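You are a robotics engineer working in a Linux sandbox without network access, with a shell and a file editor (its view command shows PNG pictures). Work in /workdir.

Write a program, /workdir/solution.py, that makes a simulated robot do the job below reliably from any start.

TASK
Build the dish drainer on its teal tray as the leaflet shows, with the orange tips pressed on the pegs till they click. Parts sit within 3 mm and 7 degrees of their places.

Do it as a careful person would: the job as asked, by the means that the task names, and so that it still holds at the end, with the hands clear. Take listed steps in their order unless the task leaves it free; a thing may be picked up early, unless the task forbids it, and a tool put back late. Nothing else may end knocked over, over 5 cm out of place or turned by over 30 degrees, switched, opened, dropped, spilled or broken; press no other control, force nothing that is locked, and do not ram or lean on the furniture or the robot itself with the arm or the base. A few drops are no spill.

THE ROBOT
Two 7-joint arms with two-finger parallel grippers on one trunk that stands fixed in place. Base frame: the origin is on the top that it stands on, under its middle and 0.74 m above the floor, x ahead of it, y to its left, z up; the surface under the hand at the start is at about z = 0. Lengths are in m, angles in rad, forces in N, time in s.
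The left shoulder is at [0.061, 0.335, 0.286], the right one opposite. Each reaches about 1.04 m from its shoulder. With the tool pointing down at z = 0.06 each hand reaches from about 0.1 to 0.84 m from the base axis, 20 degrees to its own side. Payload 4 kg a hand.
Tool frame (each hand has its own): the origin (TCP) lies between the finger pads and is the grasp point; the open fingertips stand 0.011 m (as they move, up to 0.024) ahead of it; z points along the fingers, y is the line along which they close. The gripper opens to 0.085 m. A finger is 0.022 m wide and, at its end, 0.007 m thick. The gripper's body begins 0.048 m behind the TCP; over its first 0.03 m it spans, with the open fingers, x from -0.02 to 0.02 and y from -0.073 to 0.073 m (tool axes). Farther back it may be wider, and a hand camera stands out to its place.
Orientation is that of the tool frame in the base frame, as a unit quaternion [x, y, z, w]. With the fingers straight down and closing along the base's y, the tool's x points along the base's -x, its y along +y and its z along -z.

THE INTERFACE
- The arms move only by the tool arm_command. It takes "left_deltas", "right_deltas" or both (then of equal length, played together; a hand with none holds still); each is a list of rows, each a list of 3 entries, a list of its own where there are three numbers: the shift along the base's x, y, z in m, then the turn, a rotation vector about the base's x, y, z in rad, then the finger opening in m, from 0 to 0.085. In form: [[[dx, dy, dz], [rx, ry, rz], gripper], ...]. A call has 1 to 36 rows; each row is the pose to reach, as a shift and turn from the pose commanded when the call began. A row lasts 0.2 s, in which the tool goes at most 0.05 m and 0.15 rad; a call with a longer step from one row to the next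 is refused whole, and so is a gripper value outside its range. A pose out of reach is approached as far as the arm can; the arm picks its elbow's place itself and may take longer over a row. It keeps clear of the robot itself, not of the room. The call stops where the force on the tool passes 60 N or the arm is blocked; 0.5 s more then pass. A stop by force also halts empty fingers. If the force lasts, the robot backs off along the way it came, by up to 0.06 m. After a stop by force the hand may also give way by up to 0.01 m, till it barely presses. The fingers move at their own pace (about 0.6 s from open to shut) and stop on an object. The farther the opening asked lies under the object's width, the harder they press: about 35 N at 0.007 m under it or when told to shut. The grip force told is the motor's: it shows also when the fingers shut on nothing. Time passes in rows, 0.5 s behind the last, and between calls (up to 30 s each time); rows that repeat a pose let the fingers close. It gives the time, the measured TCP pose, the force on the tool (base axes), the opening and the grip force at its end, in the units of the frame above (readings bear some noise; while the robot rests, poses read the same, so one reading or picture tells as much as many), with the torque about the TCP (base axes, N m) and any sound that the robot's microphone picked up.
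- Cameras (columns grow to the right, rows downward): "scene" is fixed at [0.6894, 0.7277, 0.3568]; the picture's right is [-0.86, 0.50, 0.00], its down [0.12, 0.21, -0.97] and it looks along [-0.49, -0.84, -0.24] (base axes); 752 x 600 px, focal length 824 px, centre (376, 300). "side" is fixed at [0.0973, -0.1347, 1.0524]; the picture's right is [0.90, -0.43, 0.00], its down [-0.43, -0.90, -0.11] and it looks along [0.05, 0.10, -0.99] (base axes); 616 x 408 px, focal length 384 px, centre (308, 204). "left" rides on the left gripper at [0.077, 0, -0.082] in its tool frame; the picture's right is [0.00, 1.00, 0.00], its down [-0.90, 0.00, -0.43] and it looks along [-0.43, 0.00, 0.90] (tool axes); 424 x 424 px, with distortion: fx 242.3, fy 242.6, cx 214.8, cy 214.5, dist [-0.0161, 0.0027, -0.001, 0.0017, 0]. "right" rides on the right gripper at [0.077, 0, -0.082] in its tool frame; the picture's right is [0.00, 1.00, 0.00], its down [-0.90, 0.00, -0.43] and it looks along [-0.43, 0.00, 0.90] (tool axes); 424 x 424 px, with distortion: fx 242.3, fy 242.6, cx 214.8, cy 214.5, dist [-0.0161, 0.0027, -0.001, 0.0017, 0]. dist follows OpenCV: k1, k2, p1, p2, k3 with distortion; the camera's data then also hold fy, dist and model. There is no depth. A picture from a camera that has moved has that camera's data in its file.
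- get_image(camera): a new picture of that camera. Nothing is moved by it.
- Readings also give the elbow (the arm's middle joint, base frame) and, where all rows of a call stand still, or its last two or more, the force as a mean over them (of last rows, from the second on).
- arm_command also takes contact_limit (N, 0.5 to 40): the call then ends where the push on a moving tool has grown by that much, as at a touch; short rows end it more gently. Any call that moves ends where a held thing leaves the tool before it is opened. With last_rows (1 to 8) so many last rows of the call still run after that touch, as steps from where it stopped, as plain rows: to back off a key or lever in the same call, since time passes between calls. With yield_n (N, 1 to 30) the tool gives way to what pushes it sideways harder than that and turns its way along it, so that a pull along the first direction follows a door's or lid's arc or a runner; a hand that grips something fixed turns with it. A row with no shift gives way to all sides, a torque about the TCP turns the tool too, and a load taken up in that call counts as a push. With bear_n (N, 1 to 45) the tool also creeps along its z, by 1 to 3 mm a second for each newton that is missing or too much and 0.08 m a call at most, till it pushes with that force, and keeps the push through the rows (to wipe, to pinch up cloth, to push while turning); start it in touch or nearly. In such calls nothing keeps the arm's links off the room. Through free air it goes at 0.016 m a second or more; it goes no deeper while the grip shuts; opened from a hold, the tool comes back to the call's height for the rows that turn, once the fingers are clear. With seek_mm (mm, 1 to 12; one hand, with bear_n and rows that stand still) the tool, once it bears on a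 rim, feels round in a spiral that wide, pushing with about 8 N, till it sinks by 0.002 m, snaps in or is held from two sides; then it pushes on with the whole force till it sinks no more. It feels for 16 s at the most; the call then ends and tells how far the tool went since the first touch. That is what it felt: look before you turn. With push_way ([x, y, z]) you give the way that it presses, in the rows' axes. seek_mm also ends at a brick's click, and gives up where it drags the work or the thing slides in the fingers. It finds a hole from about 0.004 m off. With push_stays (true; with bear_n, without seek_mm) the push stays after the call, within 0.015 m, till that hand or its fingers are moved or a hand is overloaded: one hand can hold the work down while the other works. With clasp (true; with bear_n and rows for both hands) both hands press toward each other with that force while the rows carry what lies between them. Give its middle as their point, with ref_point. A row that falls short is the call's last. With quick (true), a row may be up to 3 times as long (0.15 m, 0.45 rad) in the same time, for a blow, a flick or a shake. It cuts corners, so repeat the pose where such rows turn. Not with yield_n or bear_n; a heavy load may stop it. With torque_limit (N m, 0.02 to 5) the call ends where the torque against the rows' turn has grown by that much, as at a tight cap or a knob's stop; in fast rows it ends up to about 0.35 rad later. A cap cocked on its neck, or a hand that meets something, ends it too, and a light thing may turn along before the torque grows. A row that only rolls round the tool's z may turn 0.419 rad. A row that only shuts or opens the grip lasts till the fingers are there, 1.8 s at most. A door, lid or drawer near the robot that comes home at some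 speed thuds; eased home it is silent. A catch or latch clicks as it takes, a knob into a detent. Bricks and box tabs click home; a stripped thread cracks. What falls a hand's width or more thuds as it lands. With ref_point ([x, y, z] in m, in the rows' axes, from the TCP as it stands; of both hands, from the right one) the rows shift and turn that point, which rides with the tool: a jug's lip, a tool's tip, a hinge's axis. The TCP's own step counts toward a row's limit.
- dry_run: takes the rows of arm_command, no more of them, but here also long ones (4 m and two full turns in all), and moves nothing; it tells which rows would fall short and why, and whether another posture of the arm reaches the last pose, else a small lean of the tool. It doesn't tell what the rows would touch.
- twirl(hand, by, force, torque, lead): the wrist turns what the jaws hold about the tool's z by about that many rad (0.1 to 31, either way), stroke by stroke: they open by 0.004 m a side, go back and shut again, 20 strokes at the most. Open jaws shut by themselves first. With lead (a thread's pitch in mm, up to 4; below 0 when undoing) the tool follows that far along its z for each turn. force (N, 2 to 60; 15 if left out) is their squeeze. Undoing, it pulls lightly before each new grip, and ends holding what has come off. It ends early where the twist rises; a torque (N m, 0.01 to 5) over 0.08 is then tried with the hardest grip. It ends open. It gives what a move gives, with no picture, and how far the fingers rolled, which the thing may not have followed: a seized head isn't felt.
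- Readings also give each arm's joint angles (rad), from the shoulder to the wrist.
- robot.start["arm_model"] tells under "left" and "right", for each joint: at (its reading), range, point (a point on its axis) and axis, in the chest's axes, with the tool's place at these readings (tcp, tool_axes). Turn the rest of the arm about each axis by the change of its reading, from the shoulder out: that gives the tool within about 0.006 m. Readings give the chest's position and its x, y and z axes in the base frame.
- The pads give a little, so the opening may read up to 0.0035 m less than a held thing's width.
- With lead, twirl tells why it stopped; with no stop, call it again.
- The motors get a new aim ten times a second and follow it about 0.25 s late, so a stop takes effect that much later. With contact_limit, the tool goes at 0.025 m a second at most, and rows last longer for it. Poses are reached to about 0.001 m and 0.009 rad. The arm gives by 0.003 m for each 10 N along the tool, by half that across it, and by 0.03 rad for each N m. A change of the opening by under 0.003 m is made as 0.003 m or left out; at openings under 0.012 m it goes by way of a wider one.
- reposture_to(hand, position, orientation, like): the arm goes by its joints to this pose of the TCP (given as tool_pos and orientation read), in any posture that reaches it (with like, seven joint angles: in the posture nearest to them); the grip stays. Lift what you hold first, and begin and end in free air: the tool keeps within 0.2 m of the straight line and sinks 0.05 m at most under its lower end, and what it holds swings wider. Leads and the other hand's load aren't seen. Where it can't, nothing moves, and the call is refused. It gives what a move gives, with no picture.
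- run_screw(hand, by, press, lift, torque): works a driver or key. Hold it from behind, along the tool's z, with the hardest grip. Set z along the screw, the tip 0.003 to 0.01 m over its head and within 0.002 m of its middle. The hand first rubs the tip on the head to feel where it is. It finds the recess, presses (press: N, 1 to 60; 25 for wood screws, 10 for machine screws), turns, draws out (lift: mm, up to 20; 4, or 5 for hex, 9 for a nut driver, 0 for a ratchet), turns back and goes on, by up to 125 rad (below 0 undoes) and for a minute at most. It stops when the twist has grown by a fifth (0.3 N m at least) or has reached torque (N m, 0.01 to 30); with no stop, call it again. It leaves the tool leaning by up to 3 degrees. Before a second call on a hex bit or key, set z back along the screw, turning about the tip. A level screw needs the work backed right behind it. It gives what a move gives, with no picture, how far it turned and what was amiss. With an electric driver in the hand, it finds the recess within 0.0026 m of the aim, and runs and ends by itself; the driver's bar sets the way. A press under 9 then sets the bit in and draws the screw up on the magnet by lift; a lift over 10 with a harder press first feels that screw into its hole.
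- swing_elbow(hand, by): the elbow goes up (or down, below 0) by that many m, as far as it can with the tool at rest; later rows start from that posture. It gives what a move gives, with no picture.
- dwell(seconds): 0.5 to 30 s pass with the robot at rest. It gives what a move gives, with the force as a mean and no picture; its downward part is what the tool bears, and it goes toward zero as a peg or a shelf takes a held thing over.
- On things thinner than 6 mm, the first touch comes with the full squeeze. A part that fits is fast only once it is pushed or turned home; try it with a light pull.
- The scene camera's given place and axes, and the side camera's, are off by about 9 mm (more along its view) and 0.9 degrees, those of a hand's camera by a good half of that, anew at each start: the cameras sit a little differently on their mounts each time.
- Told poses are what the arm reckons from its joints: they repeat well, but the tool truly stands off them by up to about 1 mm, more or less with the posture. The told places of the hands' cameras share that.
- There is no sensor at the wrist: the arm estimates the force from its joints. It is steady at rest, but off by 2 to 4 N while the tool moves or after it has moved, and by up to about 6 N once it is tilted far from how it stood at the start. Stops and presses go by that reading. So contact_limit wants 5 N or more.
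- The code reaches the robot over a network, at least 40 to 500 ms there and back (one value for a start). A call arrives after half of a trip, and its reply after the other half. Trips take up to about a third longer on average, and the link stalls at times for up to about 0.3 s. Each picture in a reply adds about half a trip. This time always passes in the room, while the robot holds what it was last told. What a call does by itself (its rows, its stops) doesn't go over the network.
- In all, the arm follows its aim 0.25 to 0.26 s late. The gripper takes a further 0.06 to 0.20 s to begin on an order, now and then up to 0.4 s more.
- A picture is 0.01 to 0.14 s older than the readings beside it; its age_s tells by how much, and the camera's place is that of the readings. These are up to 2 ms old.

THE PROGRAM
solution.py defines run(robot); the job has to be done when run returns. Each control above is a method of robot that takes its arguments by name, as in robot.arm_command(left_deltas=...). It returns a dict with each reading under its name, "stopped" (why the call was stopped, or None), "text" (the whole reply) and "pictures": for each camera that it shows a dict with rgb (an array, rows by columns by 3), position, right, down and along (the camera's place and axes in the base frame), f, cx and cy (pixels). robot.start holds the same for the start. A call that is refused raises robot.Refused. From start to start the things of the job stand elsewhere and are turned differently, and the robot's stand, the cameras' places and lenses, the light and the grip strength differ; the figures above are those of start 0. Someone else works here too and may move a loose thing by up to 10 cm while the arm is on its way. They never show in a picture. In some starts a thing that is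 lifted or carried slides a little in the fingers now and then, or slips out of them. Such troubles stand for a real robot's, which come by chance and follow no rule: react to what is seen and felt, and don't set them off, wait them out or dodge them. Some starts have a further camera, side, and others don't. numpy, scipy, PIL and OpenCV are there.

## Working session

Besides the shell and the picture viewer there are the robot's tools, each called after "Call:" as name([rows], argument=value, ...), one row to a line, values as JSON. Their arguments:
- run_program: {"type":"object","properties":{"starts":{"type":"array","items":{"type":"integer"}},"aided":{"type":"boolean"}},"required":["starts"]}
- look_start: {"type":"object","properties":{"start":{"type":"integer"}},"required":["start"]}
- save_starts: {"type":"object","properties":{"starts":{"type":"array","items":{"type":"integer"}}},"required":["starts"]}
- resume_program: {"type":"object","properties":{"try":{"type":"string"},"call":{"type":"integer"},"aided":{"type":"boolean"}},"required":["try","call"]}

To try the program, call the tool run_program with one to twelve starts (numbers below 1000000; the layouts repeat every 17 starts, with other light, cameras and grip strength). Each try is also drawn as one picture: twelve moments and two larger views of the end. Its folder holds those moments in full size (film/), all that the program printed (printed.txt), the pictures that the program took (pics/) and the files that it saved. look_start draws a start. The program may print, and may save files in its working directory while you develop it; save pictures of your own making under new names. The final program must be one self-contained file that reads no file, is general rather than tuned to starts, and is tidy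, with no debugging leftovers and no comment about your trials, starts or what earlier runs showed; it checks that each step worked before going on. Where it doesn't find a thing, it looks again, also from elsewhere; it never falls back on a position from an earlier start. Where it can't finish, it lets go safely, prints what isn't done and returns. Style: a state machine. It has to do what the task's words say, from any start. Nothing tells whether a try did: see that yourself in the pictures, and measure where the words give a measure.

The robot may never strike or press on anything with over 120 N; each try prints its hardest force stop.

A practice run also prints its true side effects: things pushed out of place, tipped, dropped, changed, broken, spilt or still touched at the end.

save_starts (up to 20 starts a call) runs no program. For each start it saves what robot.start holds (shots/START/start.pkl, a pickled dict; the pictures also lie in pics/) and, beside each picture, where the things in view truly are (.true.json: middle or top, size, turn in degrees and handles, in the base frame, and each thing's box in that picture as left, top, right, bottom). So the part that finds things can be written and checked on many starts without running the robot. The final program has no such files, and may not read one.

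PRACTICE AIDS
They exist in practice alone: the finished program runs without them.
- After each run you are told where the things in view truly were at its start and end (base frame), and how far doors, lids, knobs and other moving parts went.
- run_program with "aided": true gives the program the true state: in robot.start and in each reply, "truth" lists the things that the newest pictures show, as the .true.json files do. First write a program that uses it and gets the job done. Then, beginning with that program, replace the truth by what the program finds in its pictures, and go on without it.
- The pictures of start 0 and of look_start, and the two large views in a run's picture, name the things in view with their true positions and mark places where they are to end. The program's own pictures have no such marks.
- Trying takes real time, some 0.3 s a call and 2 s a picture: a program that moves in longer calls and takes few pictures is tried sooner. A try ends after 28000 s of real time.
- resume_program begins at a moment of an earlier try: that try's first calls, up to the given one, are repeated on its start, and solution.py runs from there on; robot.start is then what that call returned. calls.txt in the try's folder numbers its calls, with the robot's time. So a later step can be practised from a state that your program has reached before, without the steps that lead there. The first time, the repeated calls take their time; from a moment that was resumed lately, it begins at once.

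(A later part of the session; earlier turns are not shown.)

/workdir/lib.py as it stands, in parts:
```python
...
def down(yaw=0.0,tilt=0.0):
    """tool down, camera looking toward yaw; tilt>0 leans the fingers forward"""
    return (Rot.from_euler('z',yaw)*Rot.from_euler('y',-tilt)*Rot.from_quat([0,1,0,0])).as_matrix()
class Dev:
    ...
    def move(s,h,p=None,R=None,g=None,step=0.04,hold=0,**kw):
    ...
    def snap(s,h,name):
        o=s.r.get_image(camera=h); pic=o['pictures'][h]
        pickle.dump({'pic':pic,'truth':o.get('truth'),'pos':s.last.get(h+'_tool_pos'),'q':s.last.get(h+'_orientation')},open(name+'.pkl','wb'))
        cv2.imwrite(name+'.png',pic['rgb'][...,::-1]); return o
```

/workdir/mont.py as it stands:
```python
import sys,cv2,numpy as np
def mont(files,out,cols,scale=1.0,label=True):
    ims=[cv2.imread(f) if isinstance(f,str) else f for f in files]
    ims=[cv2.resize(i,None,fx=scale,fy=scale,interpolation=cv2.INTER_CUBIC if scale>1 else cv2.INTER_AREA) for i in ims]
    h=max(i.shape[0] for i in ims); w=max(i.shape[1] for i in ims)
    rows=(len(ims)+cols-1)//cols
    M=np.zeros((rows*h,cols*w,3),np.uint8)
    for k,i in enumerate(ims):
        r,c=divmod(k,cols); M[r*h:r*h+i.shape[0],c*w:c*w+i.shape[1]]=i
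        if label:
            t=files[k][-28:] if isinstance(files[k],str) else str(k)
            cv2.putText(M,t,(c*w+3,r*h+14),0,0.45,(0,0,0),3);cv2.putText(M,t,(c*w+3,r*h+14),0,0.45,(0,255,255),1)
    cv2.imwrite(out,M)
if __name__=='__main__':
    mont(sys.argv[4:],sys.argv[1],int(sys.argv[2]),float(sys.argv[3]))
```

View /workdir/v/a.png

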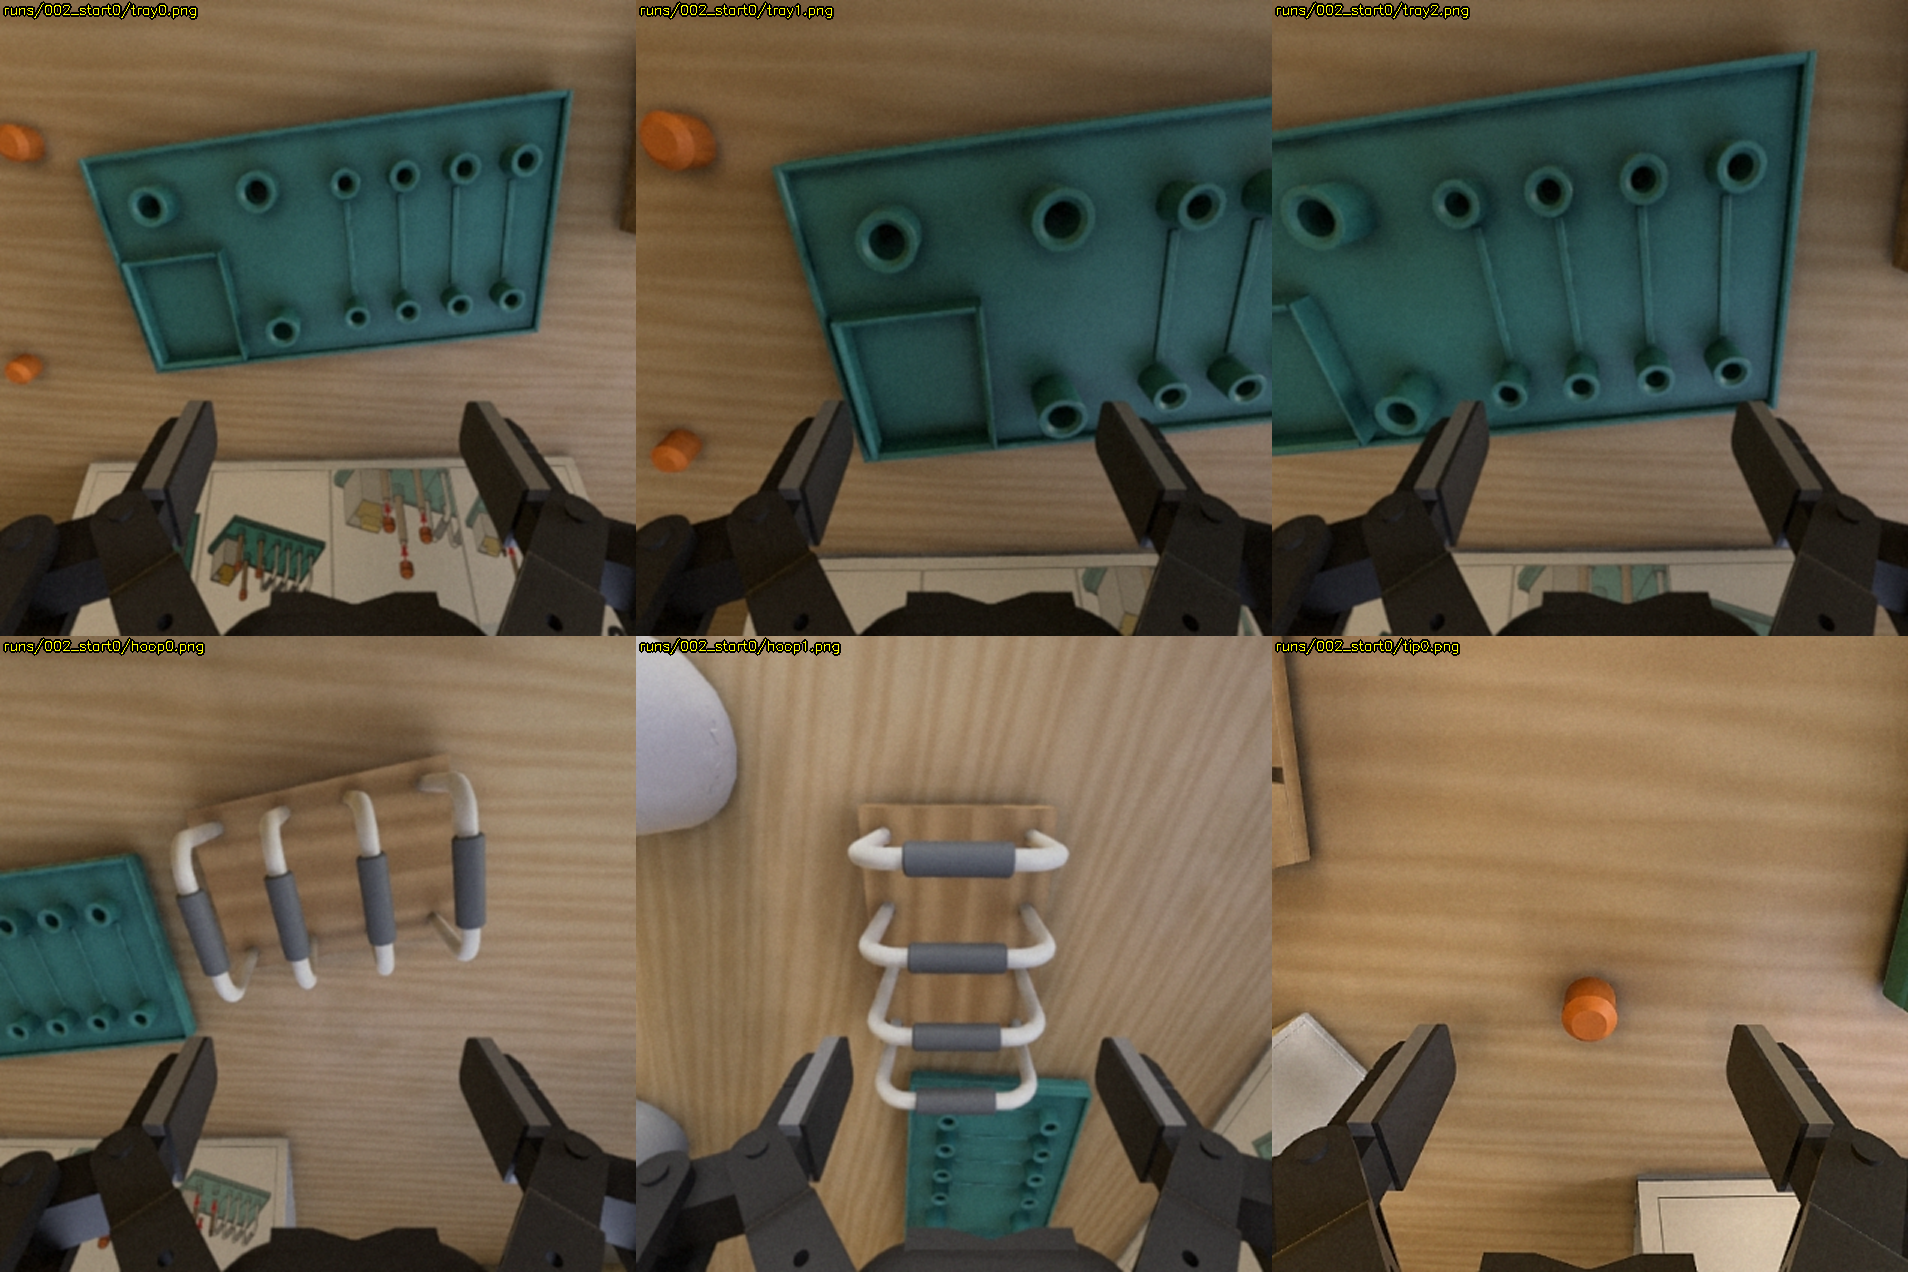

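View /workdir/v/b.png

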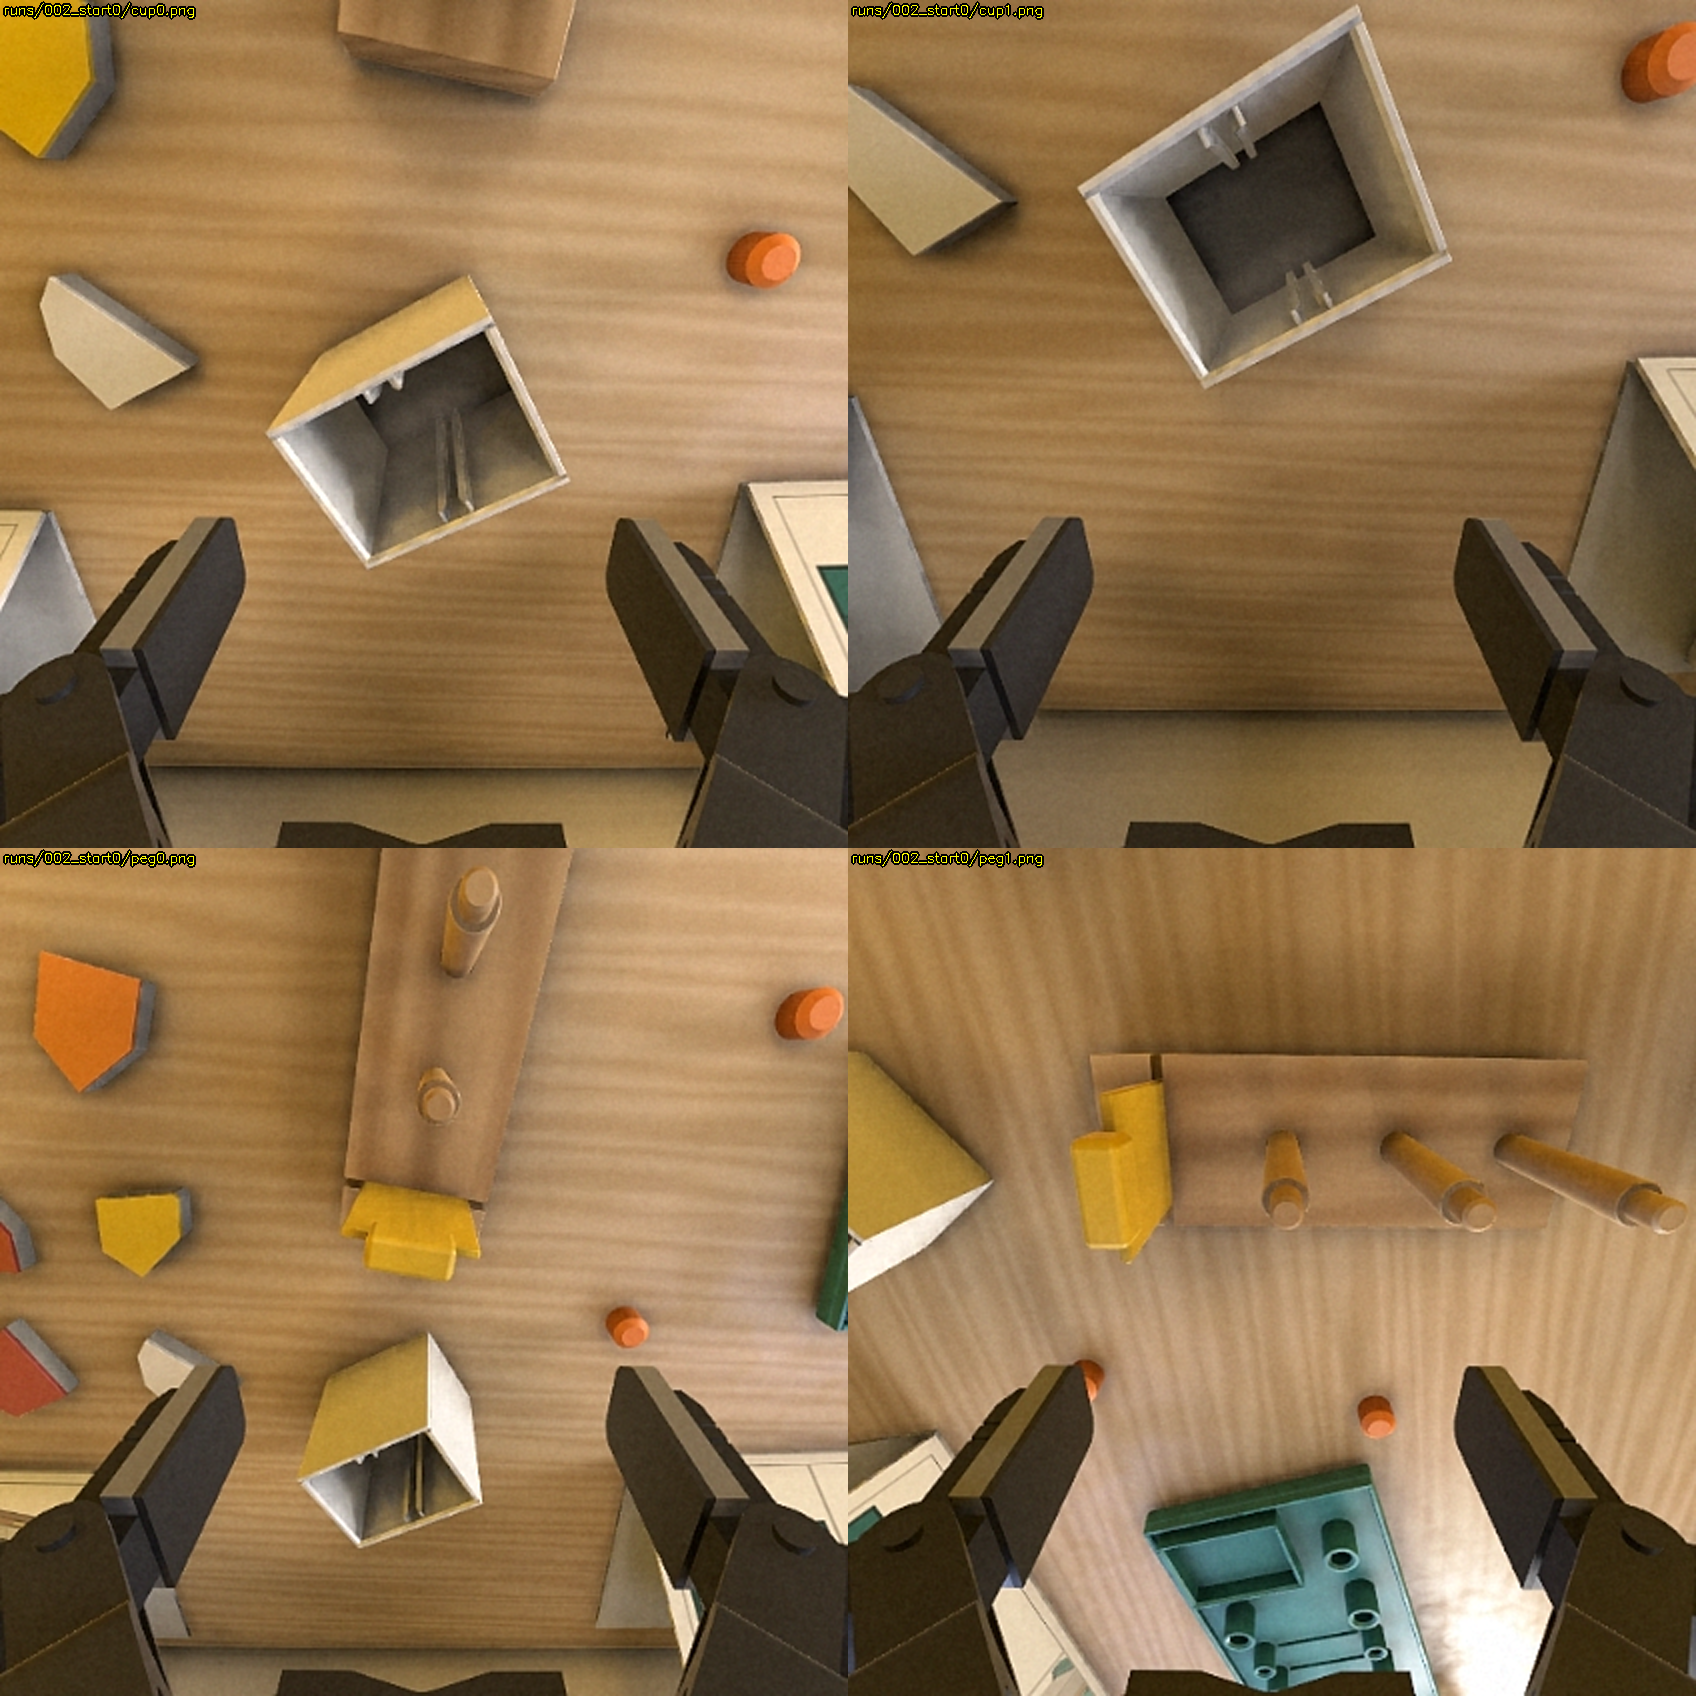

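```bash
cd /workdir; cat >> lib.py <<'E'
CAM_T=np.array([0.077,0,-0.082]); _a=math.radians(25.4)
CAM_R=np.array([[0,1,0],[-math.cos(_a),0,-math.sin(_a)],[-math.sin(_a),0,math.cos(_a)]]).T
def view(target,dist,yaw,elev,off=0.2):
    """tool pose that sees target from dist, line of sight 'elev' rad off vertical, target 'off' rad above the picture's centre"""
    R=down(yaw,elev+off-_a)
    d=np.array([math.sin(elev)*math.cos(yaw),math.sin(elev)*math.sin(yaw),-math.cos(elev)])
    return np.array(target)-dist*d-R@CAM_T,R
E
cat lib.py > solution.py; cat >> solution.py <<'E'
def run(robot):
    D=Dev(robot); r=math.radians
    D.move('right',[0.35,-0.45,0.30])
    for h,yaws in (('left',[0,-45,-90,-135,45,0]),('right',[0,45,90,135,-45,0])):
        T=[0.325,0.011,0.03]
        for i,y in enumerate(yaws):
            for j,(d,e) in enumerate([(0.24,0.0),(0.19,0.25)]):
                p,R=view(T,d,r(y),e); D.move(h,p,R,hold=1); D.snap(h,f'{h}_tray_{i}_{j}')
        if h=='left':
            D.move(h,[0.3,0.1,0.2],down())
            for i,(y,e,d) in enumerate([(12,0.0,0.2),(12,0.5,0.22),(-30,0.5,0.22),(-78,0.7,0.22),(-78,0.2,0.2),(-120,0.5,0.22)]):
                p,R=view([0.245,0.26,0.06],d,r(y),e); p[2]=max(p[2],0.135); D.move(h,p,R,hold=1); D.snap(h,f'{h}_hoop_{i}')
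            D.move(h,[0.35,0.4,0.25],down())
        else:
            D.move(h,[0.3,-0.1,0.2],down())
            for i,(y,e,d) in enumerate([(-10,0.0,0.22),(-10,0.5,0.22),(35,0.5,0.22),(80,0.7,0.22),(80,0.2,0.2),(125,0.5,0.22)]):
                p,R=view([0.28,-0.325,0.07],d,r(y),e); p[2]=max(p[2],0.145); D.move(h,p,R,hold=1); D.snap(h,f'{h}_peg_{i}')
            for i,(y,e,d) in enumerate([(28,0.0,0.16),(28,0.4,0.16),(-20,0.3,0.16),(-62,0.4,0.16),(-62,0.0,0.16)]):
                p,R=view([0.463,-0.346,0.07],d,r(y),e); p[2]=max(p[2],0.135); D.move(h,p,R,hold=1); D.snap(h,f'{h}_cup_{i}')
            D.move(h,[0.36,0.0,0.2],down())
            D.move(h,[0.36,0.0,0.075],down())
            for g in (0.085,0.06,0.04,0.025,0.012,0.0):
                o=D.move(h,g=g,hold=3); D.snap(h,f'{h}_fing_{int(g*1000)}')
            D.move(h,[0.36,-0.1,0.25],down())
E
```

```text
(no output)
```

Call:
run_program(starts=[0])

```text
start 0: the program ran to its end; ended at 105 s after 101 calls; force stops 0; side effects: none; picture: runs/003_start0/film.png
truly, at the start (base frame, m): drainer tray middle [0.325, 0.011, 0.017], turned -82.0 degrees; plate hoop middle [0.233, 0.318, 0.053], turned -78.0 degrees; plate hoop middle [0.241, 0.279, 0.053], turned -78.0 degrees; plate hoop middle [0.249, 0.24, 0.053], turned -78.0 degrees; plate hoop middle [0.258, 0.201, 0.053], turned -78.0 degrees; cup peg middle [0.205, -0.311, 0.061], turned -100.0 degrees; cup peg middle [0.248, -0.319, 0.061], turned -100.0 degrees; cup peg middle [0.291, -0.327, 0.061], turned -100.0 degrees; cutlery cup middle [0.463, -0.346, 0.039], turned -152.0 degrees; cup divider middle [0.337, -0.335, 0.055], turned -100.0 degrees; peg tip middle [0.417, -0.22, 0.009], turned -153.0 degrees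; peg tip middle [0.264, -0.17, 0.009], turned 68.0 degrees; peg tip middle [0.132, -0.019, 0.009], turned -49.0 degrees; dish drainer leaflet middle [0.606, 0.016, 0.133], turned -89.0 degrees; peg block middle [0.272, -0.323, 0.014], turned -100.0 degrees; hoop block middle [0.245, 0.26, 0.013], turned -78.0 degrees
truly, at the end (base frame, m): drainer tray middle [0.229, -0.006, 0.017], turned -62.0 degrees; plate hoop middle [0.233, 0.318, 0.053], turned -78.0 degrees; plate hoop middle [0.241, 0.279, 0.053], turned -78.0 degrees; plate hoop middle [0.249, 0.24, 0.053], turned -78.0 degrees; plate hoop middle [0.258, 0.201, 0.053], turned -78.0 degrees; cup peg middle [0.205, -0.311, 0.061], turned -100.0 degrees; cup peg middle [0.248, -0.319, 0.061], turned -100.0 degrees; cup peg middle [0.291, -0.327, 0.061], turned -100.0 degrees; cutlery cup middle [0.463, -0.346, 0.039], turned -152.0 degrees; cup divider middle [0.337, -0.335, 0.055], turned -100.0 degrees; peg tip middle [0.417, -0.22, 0.009], turned -153.0 degrees; peg tip middle [0.264, -0.17, 0.009], turned 68.0 degrees; peg tip middle [0.132, -0.019, 0.009], turned -49.0 degrees; peg block middle [0.272, -0.323, 0.014], turned -100.0 degrees; hoop block middle [0.245, 0.26, 0.013], turned -78.0 degrees; dish drainer leaflet middle [0.606, 0.016, 0.133], turned -89.0 degrees
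] w 0.0852 stop None pics []
right to [0.38   0.011  0.1719] got [0.3965, -0.0897, 0.1621] F [0.7, -0.2, -1.1] w 0.0852 stop None pics []
right to [0.3555 0.011  0.1326] got [0.372, -0.0903, 0.1228] F [0.5, 0.3, -0.8] w 0.0852 stop None pics []
right to [ 0.3 -0.1  0.2] got [0.3164, -0.2015, 0.1899] F [0.0, 0.5, -1.0] w 0.0852 stop None pics []
right to [ 0.3341 -0.3345  0.1919] got [0.3497, -0.4352, 0.1822] F [0.5, 1.0, -1.4] w 0.0852 stop None pics []
right to [ 0.27   -0.3232  0.2033] got [0.3002, -0.427, 0.1907] F [0.1, -1.0, 0.1] w 0.0852 stop None pics []
right to [ 0.2717 -0.3308  0.2033] got [0.3023, -0.4347, 0.1906] F [1.0, 0.1, -1.4] w 0.0852 stop None pics []
right to [ 0.2737 -0.3609  0.1986] got [0.3045, -0.4648, 0.1859] F [0.6, -0.5, 0.0] w 0.0852 stop None pics []
right to [ 0.2858 -0.2919  0.1808] got [0.3165, -0.3953, 0.1682] F [0.1, -0.9, -0.7] w 0.0852 stop None pics []
right to [ 0.2858 -0.3333  0.2033] got [0.3162, -0.4314, 0.1883] F [1.7, 1.3, -0.6] w 0.0852 stop None pics []
right to [ 0.5115 -0.3202  0.135 ] got [0.5413, -0.4177, 0.1202] F [1.3, -0.8, -0.8] w 0.0852 stop None pics []
right to [ 0.4864 -0.3335  0.1484] got [0.5163, -0.4311, 0.1332] F [0.7, 0.6, -0.5] w 0.0852 stop None pics []
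right to [ 0.4952 -0.3577  0.1453] got [0.5256, -0.4553, 0.1308] F [0.8, 0.4, -1.0] w 0.0852 stop None pics []
right to [ 0.4755 -0.3694  0.1484] got [0.5054, -0.4675, 0.1328] F [1.5, 1.1, 0.4] w 0.0852 stop None pics []
right to [ 0.4888 -0.3945  0.135 ] got [0.5183, -0.4919, 0.12] F [1.3, 0.2, 0.5] w 0.0852 stop None pics []
right to [0.36 0.   0.2 ] got [0.3894, -0.0971, 0.185] F [0.3, -0.4, -0.7] w 0.0852 stop None pics []
right to [0.36  0.    0.075] got [0.3893, -0.0968, 0.0594] F [2.1, -0.4, 0.9] w 0.0852 stop None pics []
right to [0.36  0.    0.075] got [0.3896, -0.0972, 0.0601] F [2.1, -0.3, 0.7] w 0.0852 stop None pics []
right to [0.36  0.    0.075] got [0.3896, -0.0972, 0.0601] F [2.3, -0.4, 0.6] w 0.0603 stop None pics []
right to [0.36  0.    0.075] got [0.3896, -0.0972, 0.0601] F [2.1, -0.4, 0.6] w 0.0405 stop None pics []
right to [0.36  0.    0.075] got [0.3896, -0.0972, 0.0601] F [2.2, -0.3, 0.6] w 0.0252 stop None pics []
right to [0.36  0.    0.075] got [0.3896, -0.0972, 0.0601] F [2.0, -0.3, 0.6] w 0.0123 stop None pics []
right to [0.36  0.    0.075] got [0.3896, -0.0972, 0.06] F [2.2, -0.3, 0.7] w 0.0 stop None pics []
right to [ 0.36 -0.1   0.25] got [0.3898, -0.1977, 0.2345] F [-0.3, 0.3, -0.9] w 0.0 stop None pics []
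```

```bash
cd /workdir; cut -c1-130 runs/003_start0/printed.txt | head -36; R=runs/003_start0; python3 mont.py v/a.png 6 0.75 $R/left_tray_*.png $R/right_tray_*.png
```

```text
right to [ 0.35 -0.45  0.3 ] got [0.3505, -0.4498, 0.3001] F [1.5, 0.5, -0.7] w 0.0852 stop None pics []
left to [0.38   0.011  0.1719] got [0.3798, 0.0108, 0.1709] F [-0.4, 1.1, -1.3] w 0.0852 stop None pics []
left to [0.3555 0.011  0.1326] got [0.3558, 0.0105, 0.1326] F [0.6, 0.9, -0.5] w 0.0852 stop None pics []
left to [ 0.3639 -0.0279  0.1719] got [0.3638, -0.028, 0.1714] F [0.5, 1.1, -1.4] w 0.0852 stop None pics []
left to [ 0.3466 -0.0106  0.1326] got [0.3464, -0.0109, 0.1327] F [0.4, 0.5, -1.6] w 0.0852 stop None pics []
left to [ 0.325  -0.044   0.1719] got [0.3253, -0.0442, 0.1717] F [-0.1, 0.9, -1.3] w 0.0852 stop None pics []
left to [ 0.325  -0.0195  0.1326] got [0.3244, -0.0197, 0.1329] F [1.1, 1.3, -0.9] w 0.0852 stop None pics []
left to [ 0.2861 -0.0279  0.1719] got [0.2969, -0.025, 0.1598] F [0.5, -0.1, -1.6] w 0.0852 stop None pics []
left to [ 0.3034 -0.0106  0.1326] got [0.3003, -0.0205, 0.1498] F [2.3, 0.1, -2.2] w 0.0852 stop None pics []
left to [0.3639 0.0499 0.1719] got [0.3608, 0.0406, 0.1891] F [1.6, 0.7, -1.5] w 0.0852 stop None pics []
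left to [0.3466 0.0326 0.1326] got [0.3432, 0.0225, 0.1502] F [0.1, 0.2, -0.3] w 0.0852 stop None pics []
left to [0.38   0.011  0.1719] got [0.376, 0.001, 0.1895] F [-0.8, 1.7, -1.1] w 0.0852 stop None pics []
left to [0.3555 0.011  0.1326] got [0.3519, 0.001, 0.1503] F [0.7, 1.3, -1.7] w 0.0852 stop None pics []
left to [0.3 0.1 0.2] got [0.2961, 0.0911, 0.2181] F [0.3, 1.5, -2.6] w 0.0852 stop None pics []
left to [0.2988 0.2714 0.1619] got [0.295, 0.2617, 0.1794] F [0.0, 0.8, -1.5] w 0.0852 stop None pics []
left to [0.235  0.2579 0.1933] got [0.2316, 0.2485, 0.2108] F [0.7, -0.2, -0.2] w 0.0852 stop None pics []
left to [0.2362 0.2651 0.1933] got [0.2323, 0.2554, 0.2109] F [0.3, -0.5, -1.1] w 0.0852 stop None pics []
left to [0.2374 0.2957 0.1886] got [0.2339, 0.2857, 0.2059] F [1.1, 0.6, -2.0] w 0.0852 stop None pics []
left to [0.252  0.2271 0.1708] got [0.2481, 0.2173, 0.1883] F [-0.4, 2.2, -1.4] w 0.0852 stop None pics []
left to [0.2501 0.2688 0.1933] got [0.2465, 0.259, 0.2113] F [0.5, 0.6, -2.2] w 0.0852 stop None pics []
left to [0.35 0.4  0.25] got [0.3463, 0.3905, 0.2678] F [0.5, 1.2, -1.2] w 0.0852 stop None pics []
right to [0.38   0.011  0.1719] got [0.3785, -0.0336, 0.185] F [0.9, -0.1, -0.7] w 0.0852 stop None pics []
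right to [0.3555 0.011  0.1326] got [0.3653, -0.0338, 0.1617] F [0.4, 0.8, 0.1] w 0.0852 stop None pics []
right to [0.3639 0.0499 0.1719] got [0.367, -0.0336, 0.1628] F [0.4, 0.6, -0.3] w 0.0852 stop None pics []
right to [0.3466 0.0326 0.1326] got [0.3492, -0.0506, 0.1239] F [-0.1, -0.1, -0.1] w 0.0852 stop None pics []
right to [0.325  0.066  0.1719] got [0.3359, -0.0301, 0.1498] F [1.0, 0.3, -1.7] w 0.0852 stop None pics []
right to [0.325  0.0415 0.1326] got [0.3355, -0.054, 0.1105] F [0.9, 0.1, -0.8] w 0.0852 stop None pics []
right to [0.2861 0.0499 0.1719] got [0.2969, -0.0457, 0.1496] F [1.7, 0.1, -0.4] w 0.0852 stop None pics []
right to [0.3034 0.0326 0.1326] got [0.3139, -0.0628, 0.1101] F [1.2, 0.8, 0.9] w 0.0852 stop None pics []
right to [ 0.3639 -0.0279  0.1719] got [0.3741, -0.1235, 0.1497] F [0.2, 0.8, -0.5] w 0.0852 stop None pics []
right to [ 0.3466 -0.0106  0.1326] got [0.363, -0.1118, 0.1223] F [-0.3, 0.0, 0.9] w 0.0852 stop None pics []
right to [0.38   0.011  0.1719] got [0.3965, -0.0897, 0.1621] F [0.7, -0.2, -1.1] w 0.0852 stop None pics []
right to [0.3555 0.011  0.1326] got [0.372, -0.0903, 0.1228] F [0.5, 0.3, -0.8] w 0.0852 stop None pics []
right to [ 0.3 -0.1  0.2] got [0.3164, -0.2015, 0.1899] F [0.0, 0.5, -1.0] w 0.0852 stop None pics []
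right to [ 0.3341 -0.3345  0.1919] got [0.3497, -0.4352, 0.1822] F [0.5, 1.0, -1.4] w 0.0852 stop None pics []
right to [ 0.27   -0.3232  0.2033] got [0.3002, -0.427, 0.1907] F [0.1, -1.0, 0.1] w 0.0852 stop None pics []
```

View /workdir/v/a.png

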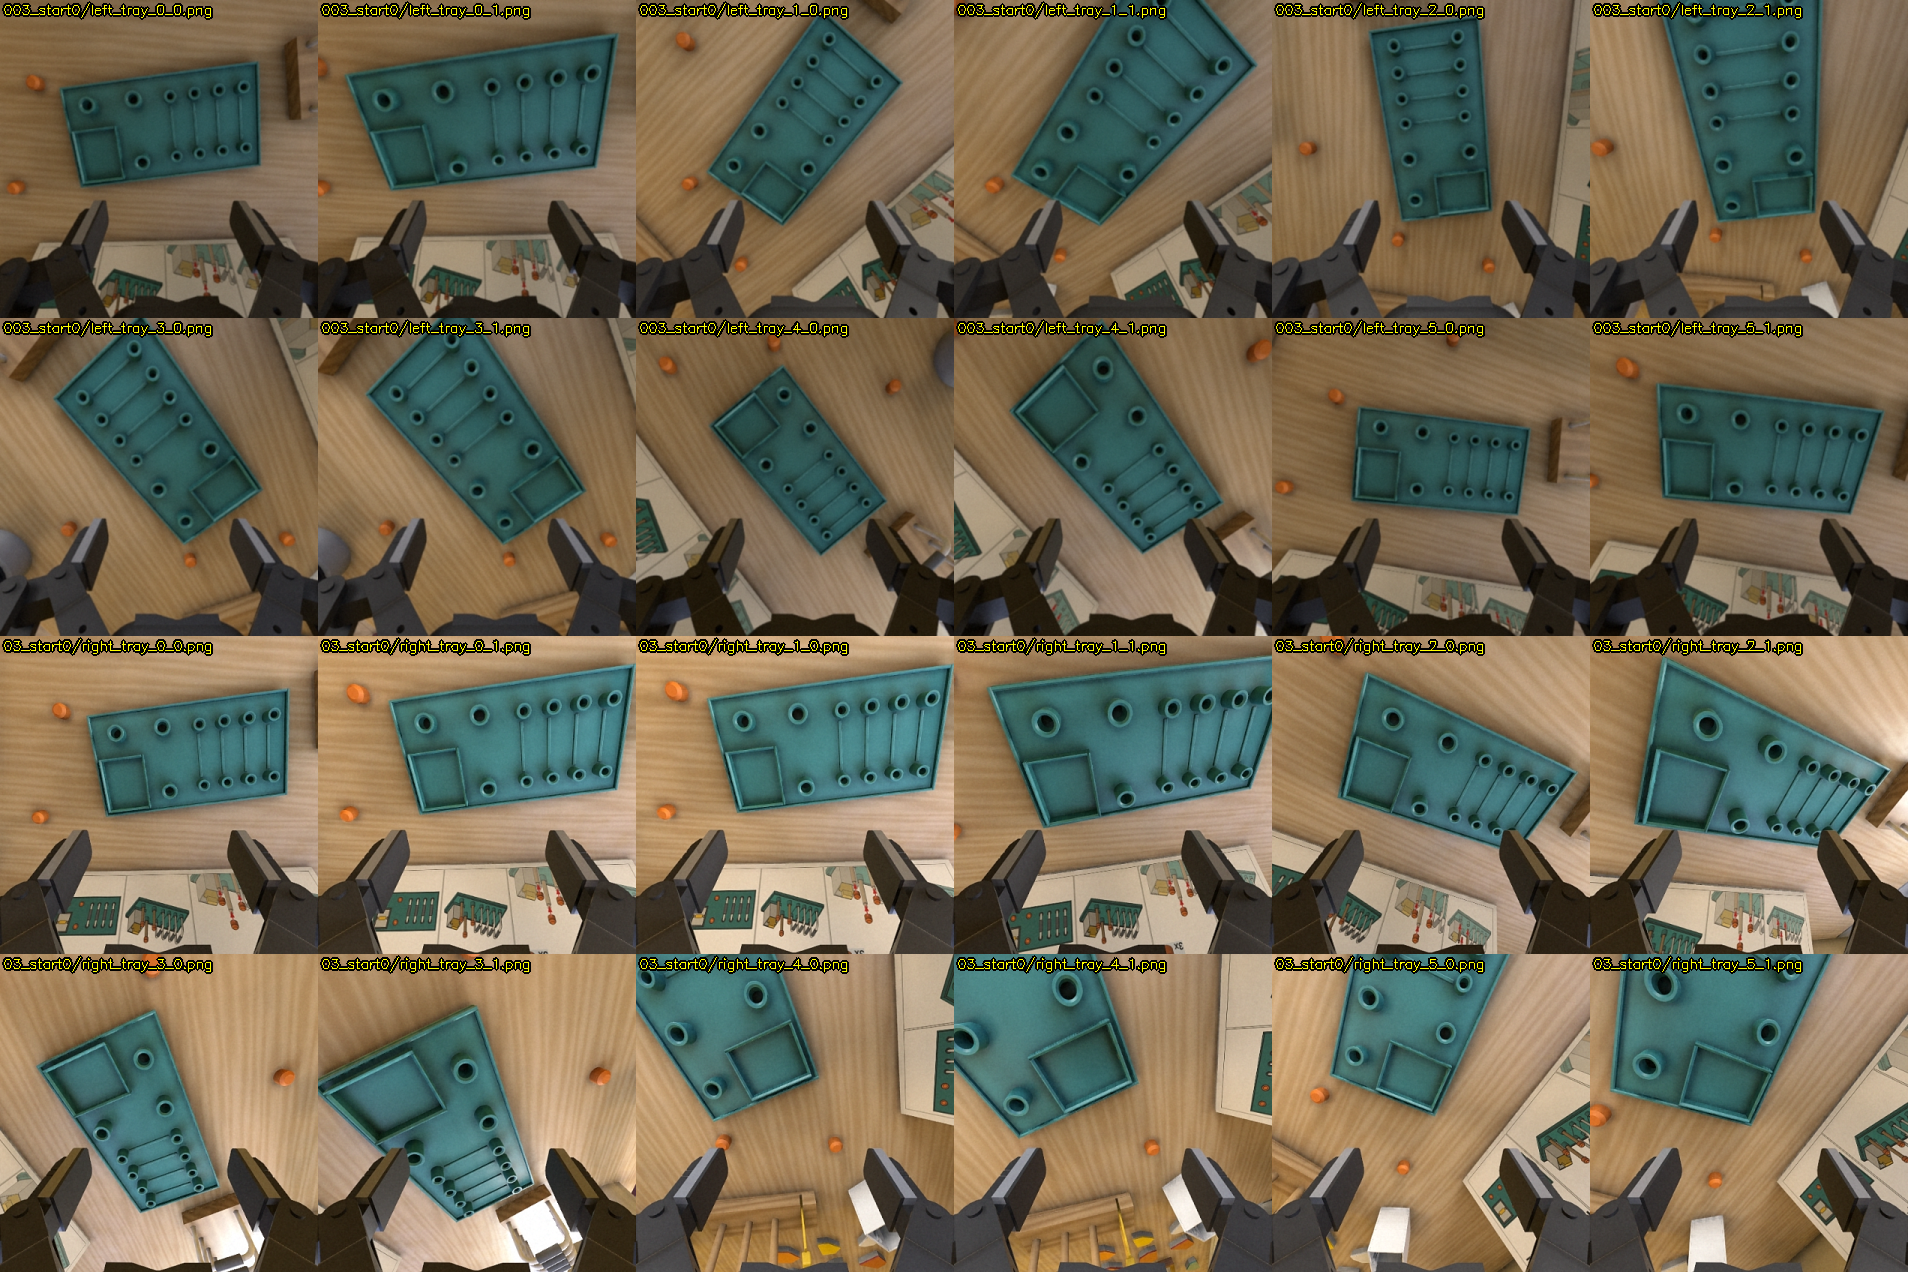

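```bash
cd /workdir; python3 - <<'E'
import cv2,numpy as np
from mont import mont
R='runs/003_start0/'
a=cv2.imread(R+'right_tray_2_1.png')[40:300,40:424]
b=cv2.imread('runs/002_start0/tray1.png')[60:320,60:424]
mont([a,b],'v/a.png',1,3.5,False)
mont([f'shots/{s}/pics/000_scene.png' for s in (0,2,9,16)],'v/b.png',2,1)
E
```

```text
(no output)
```

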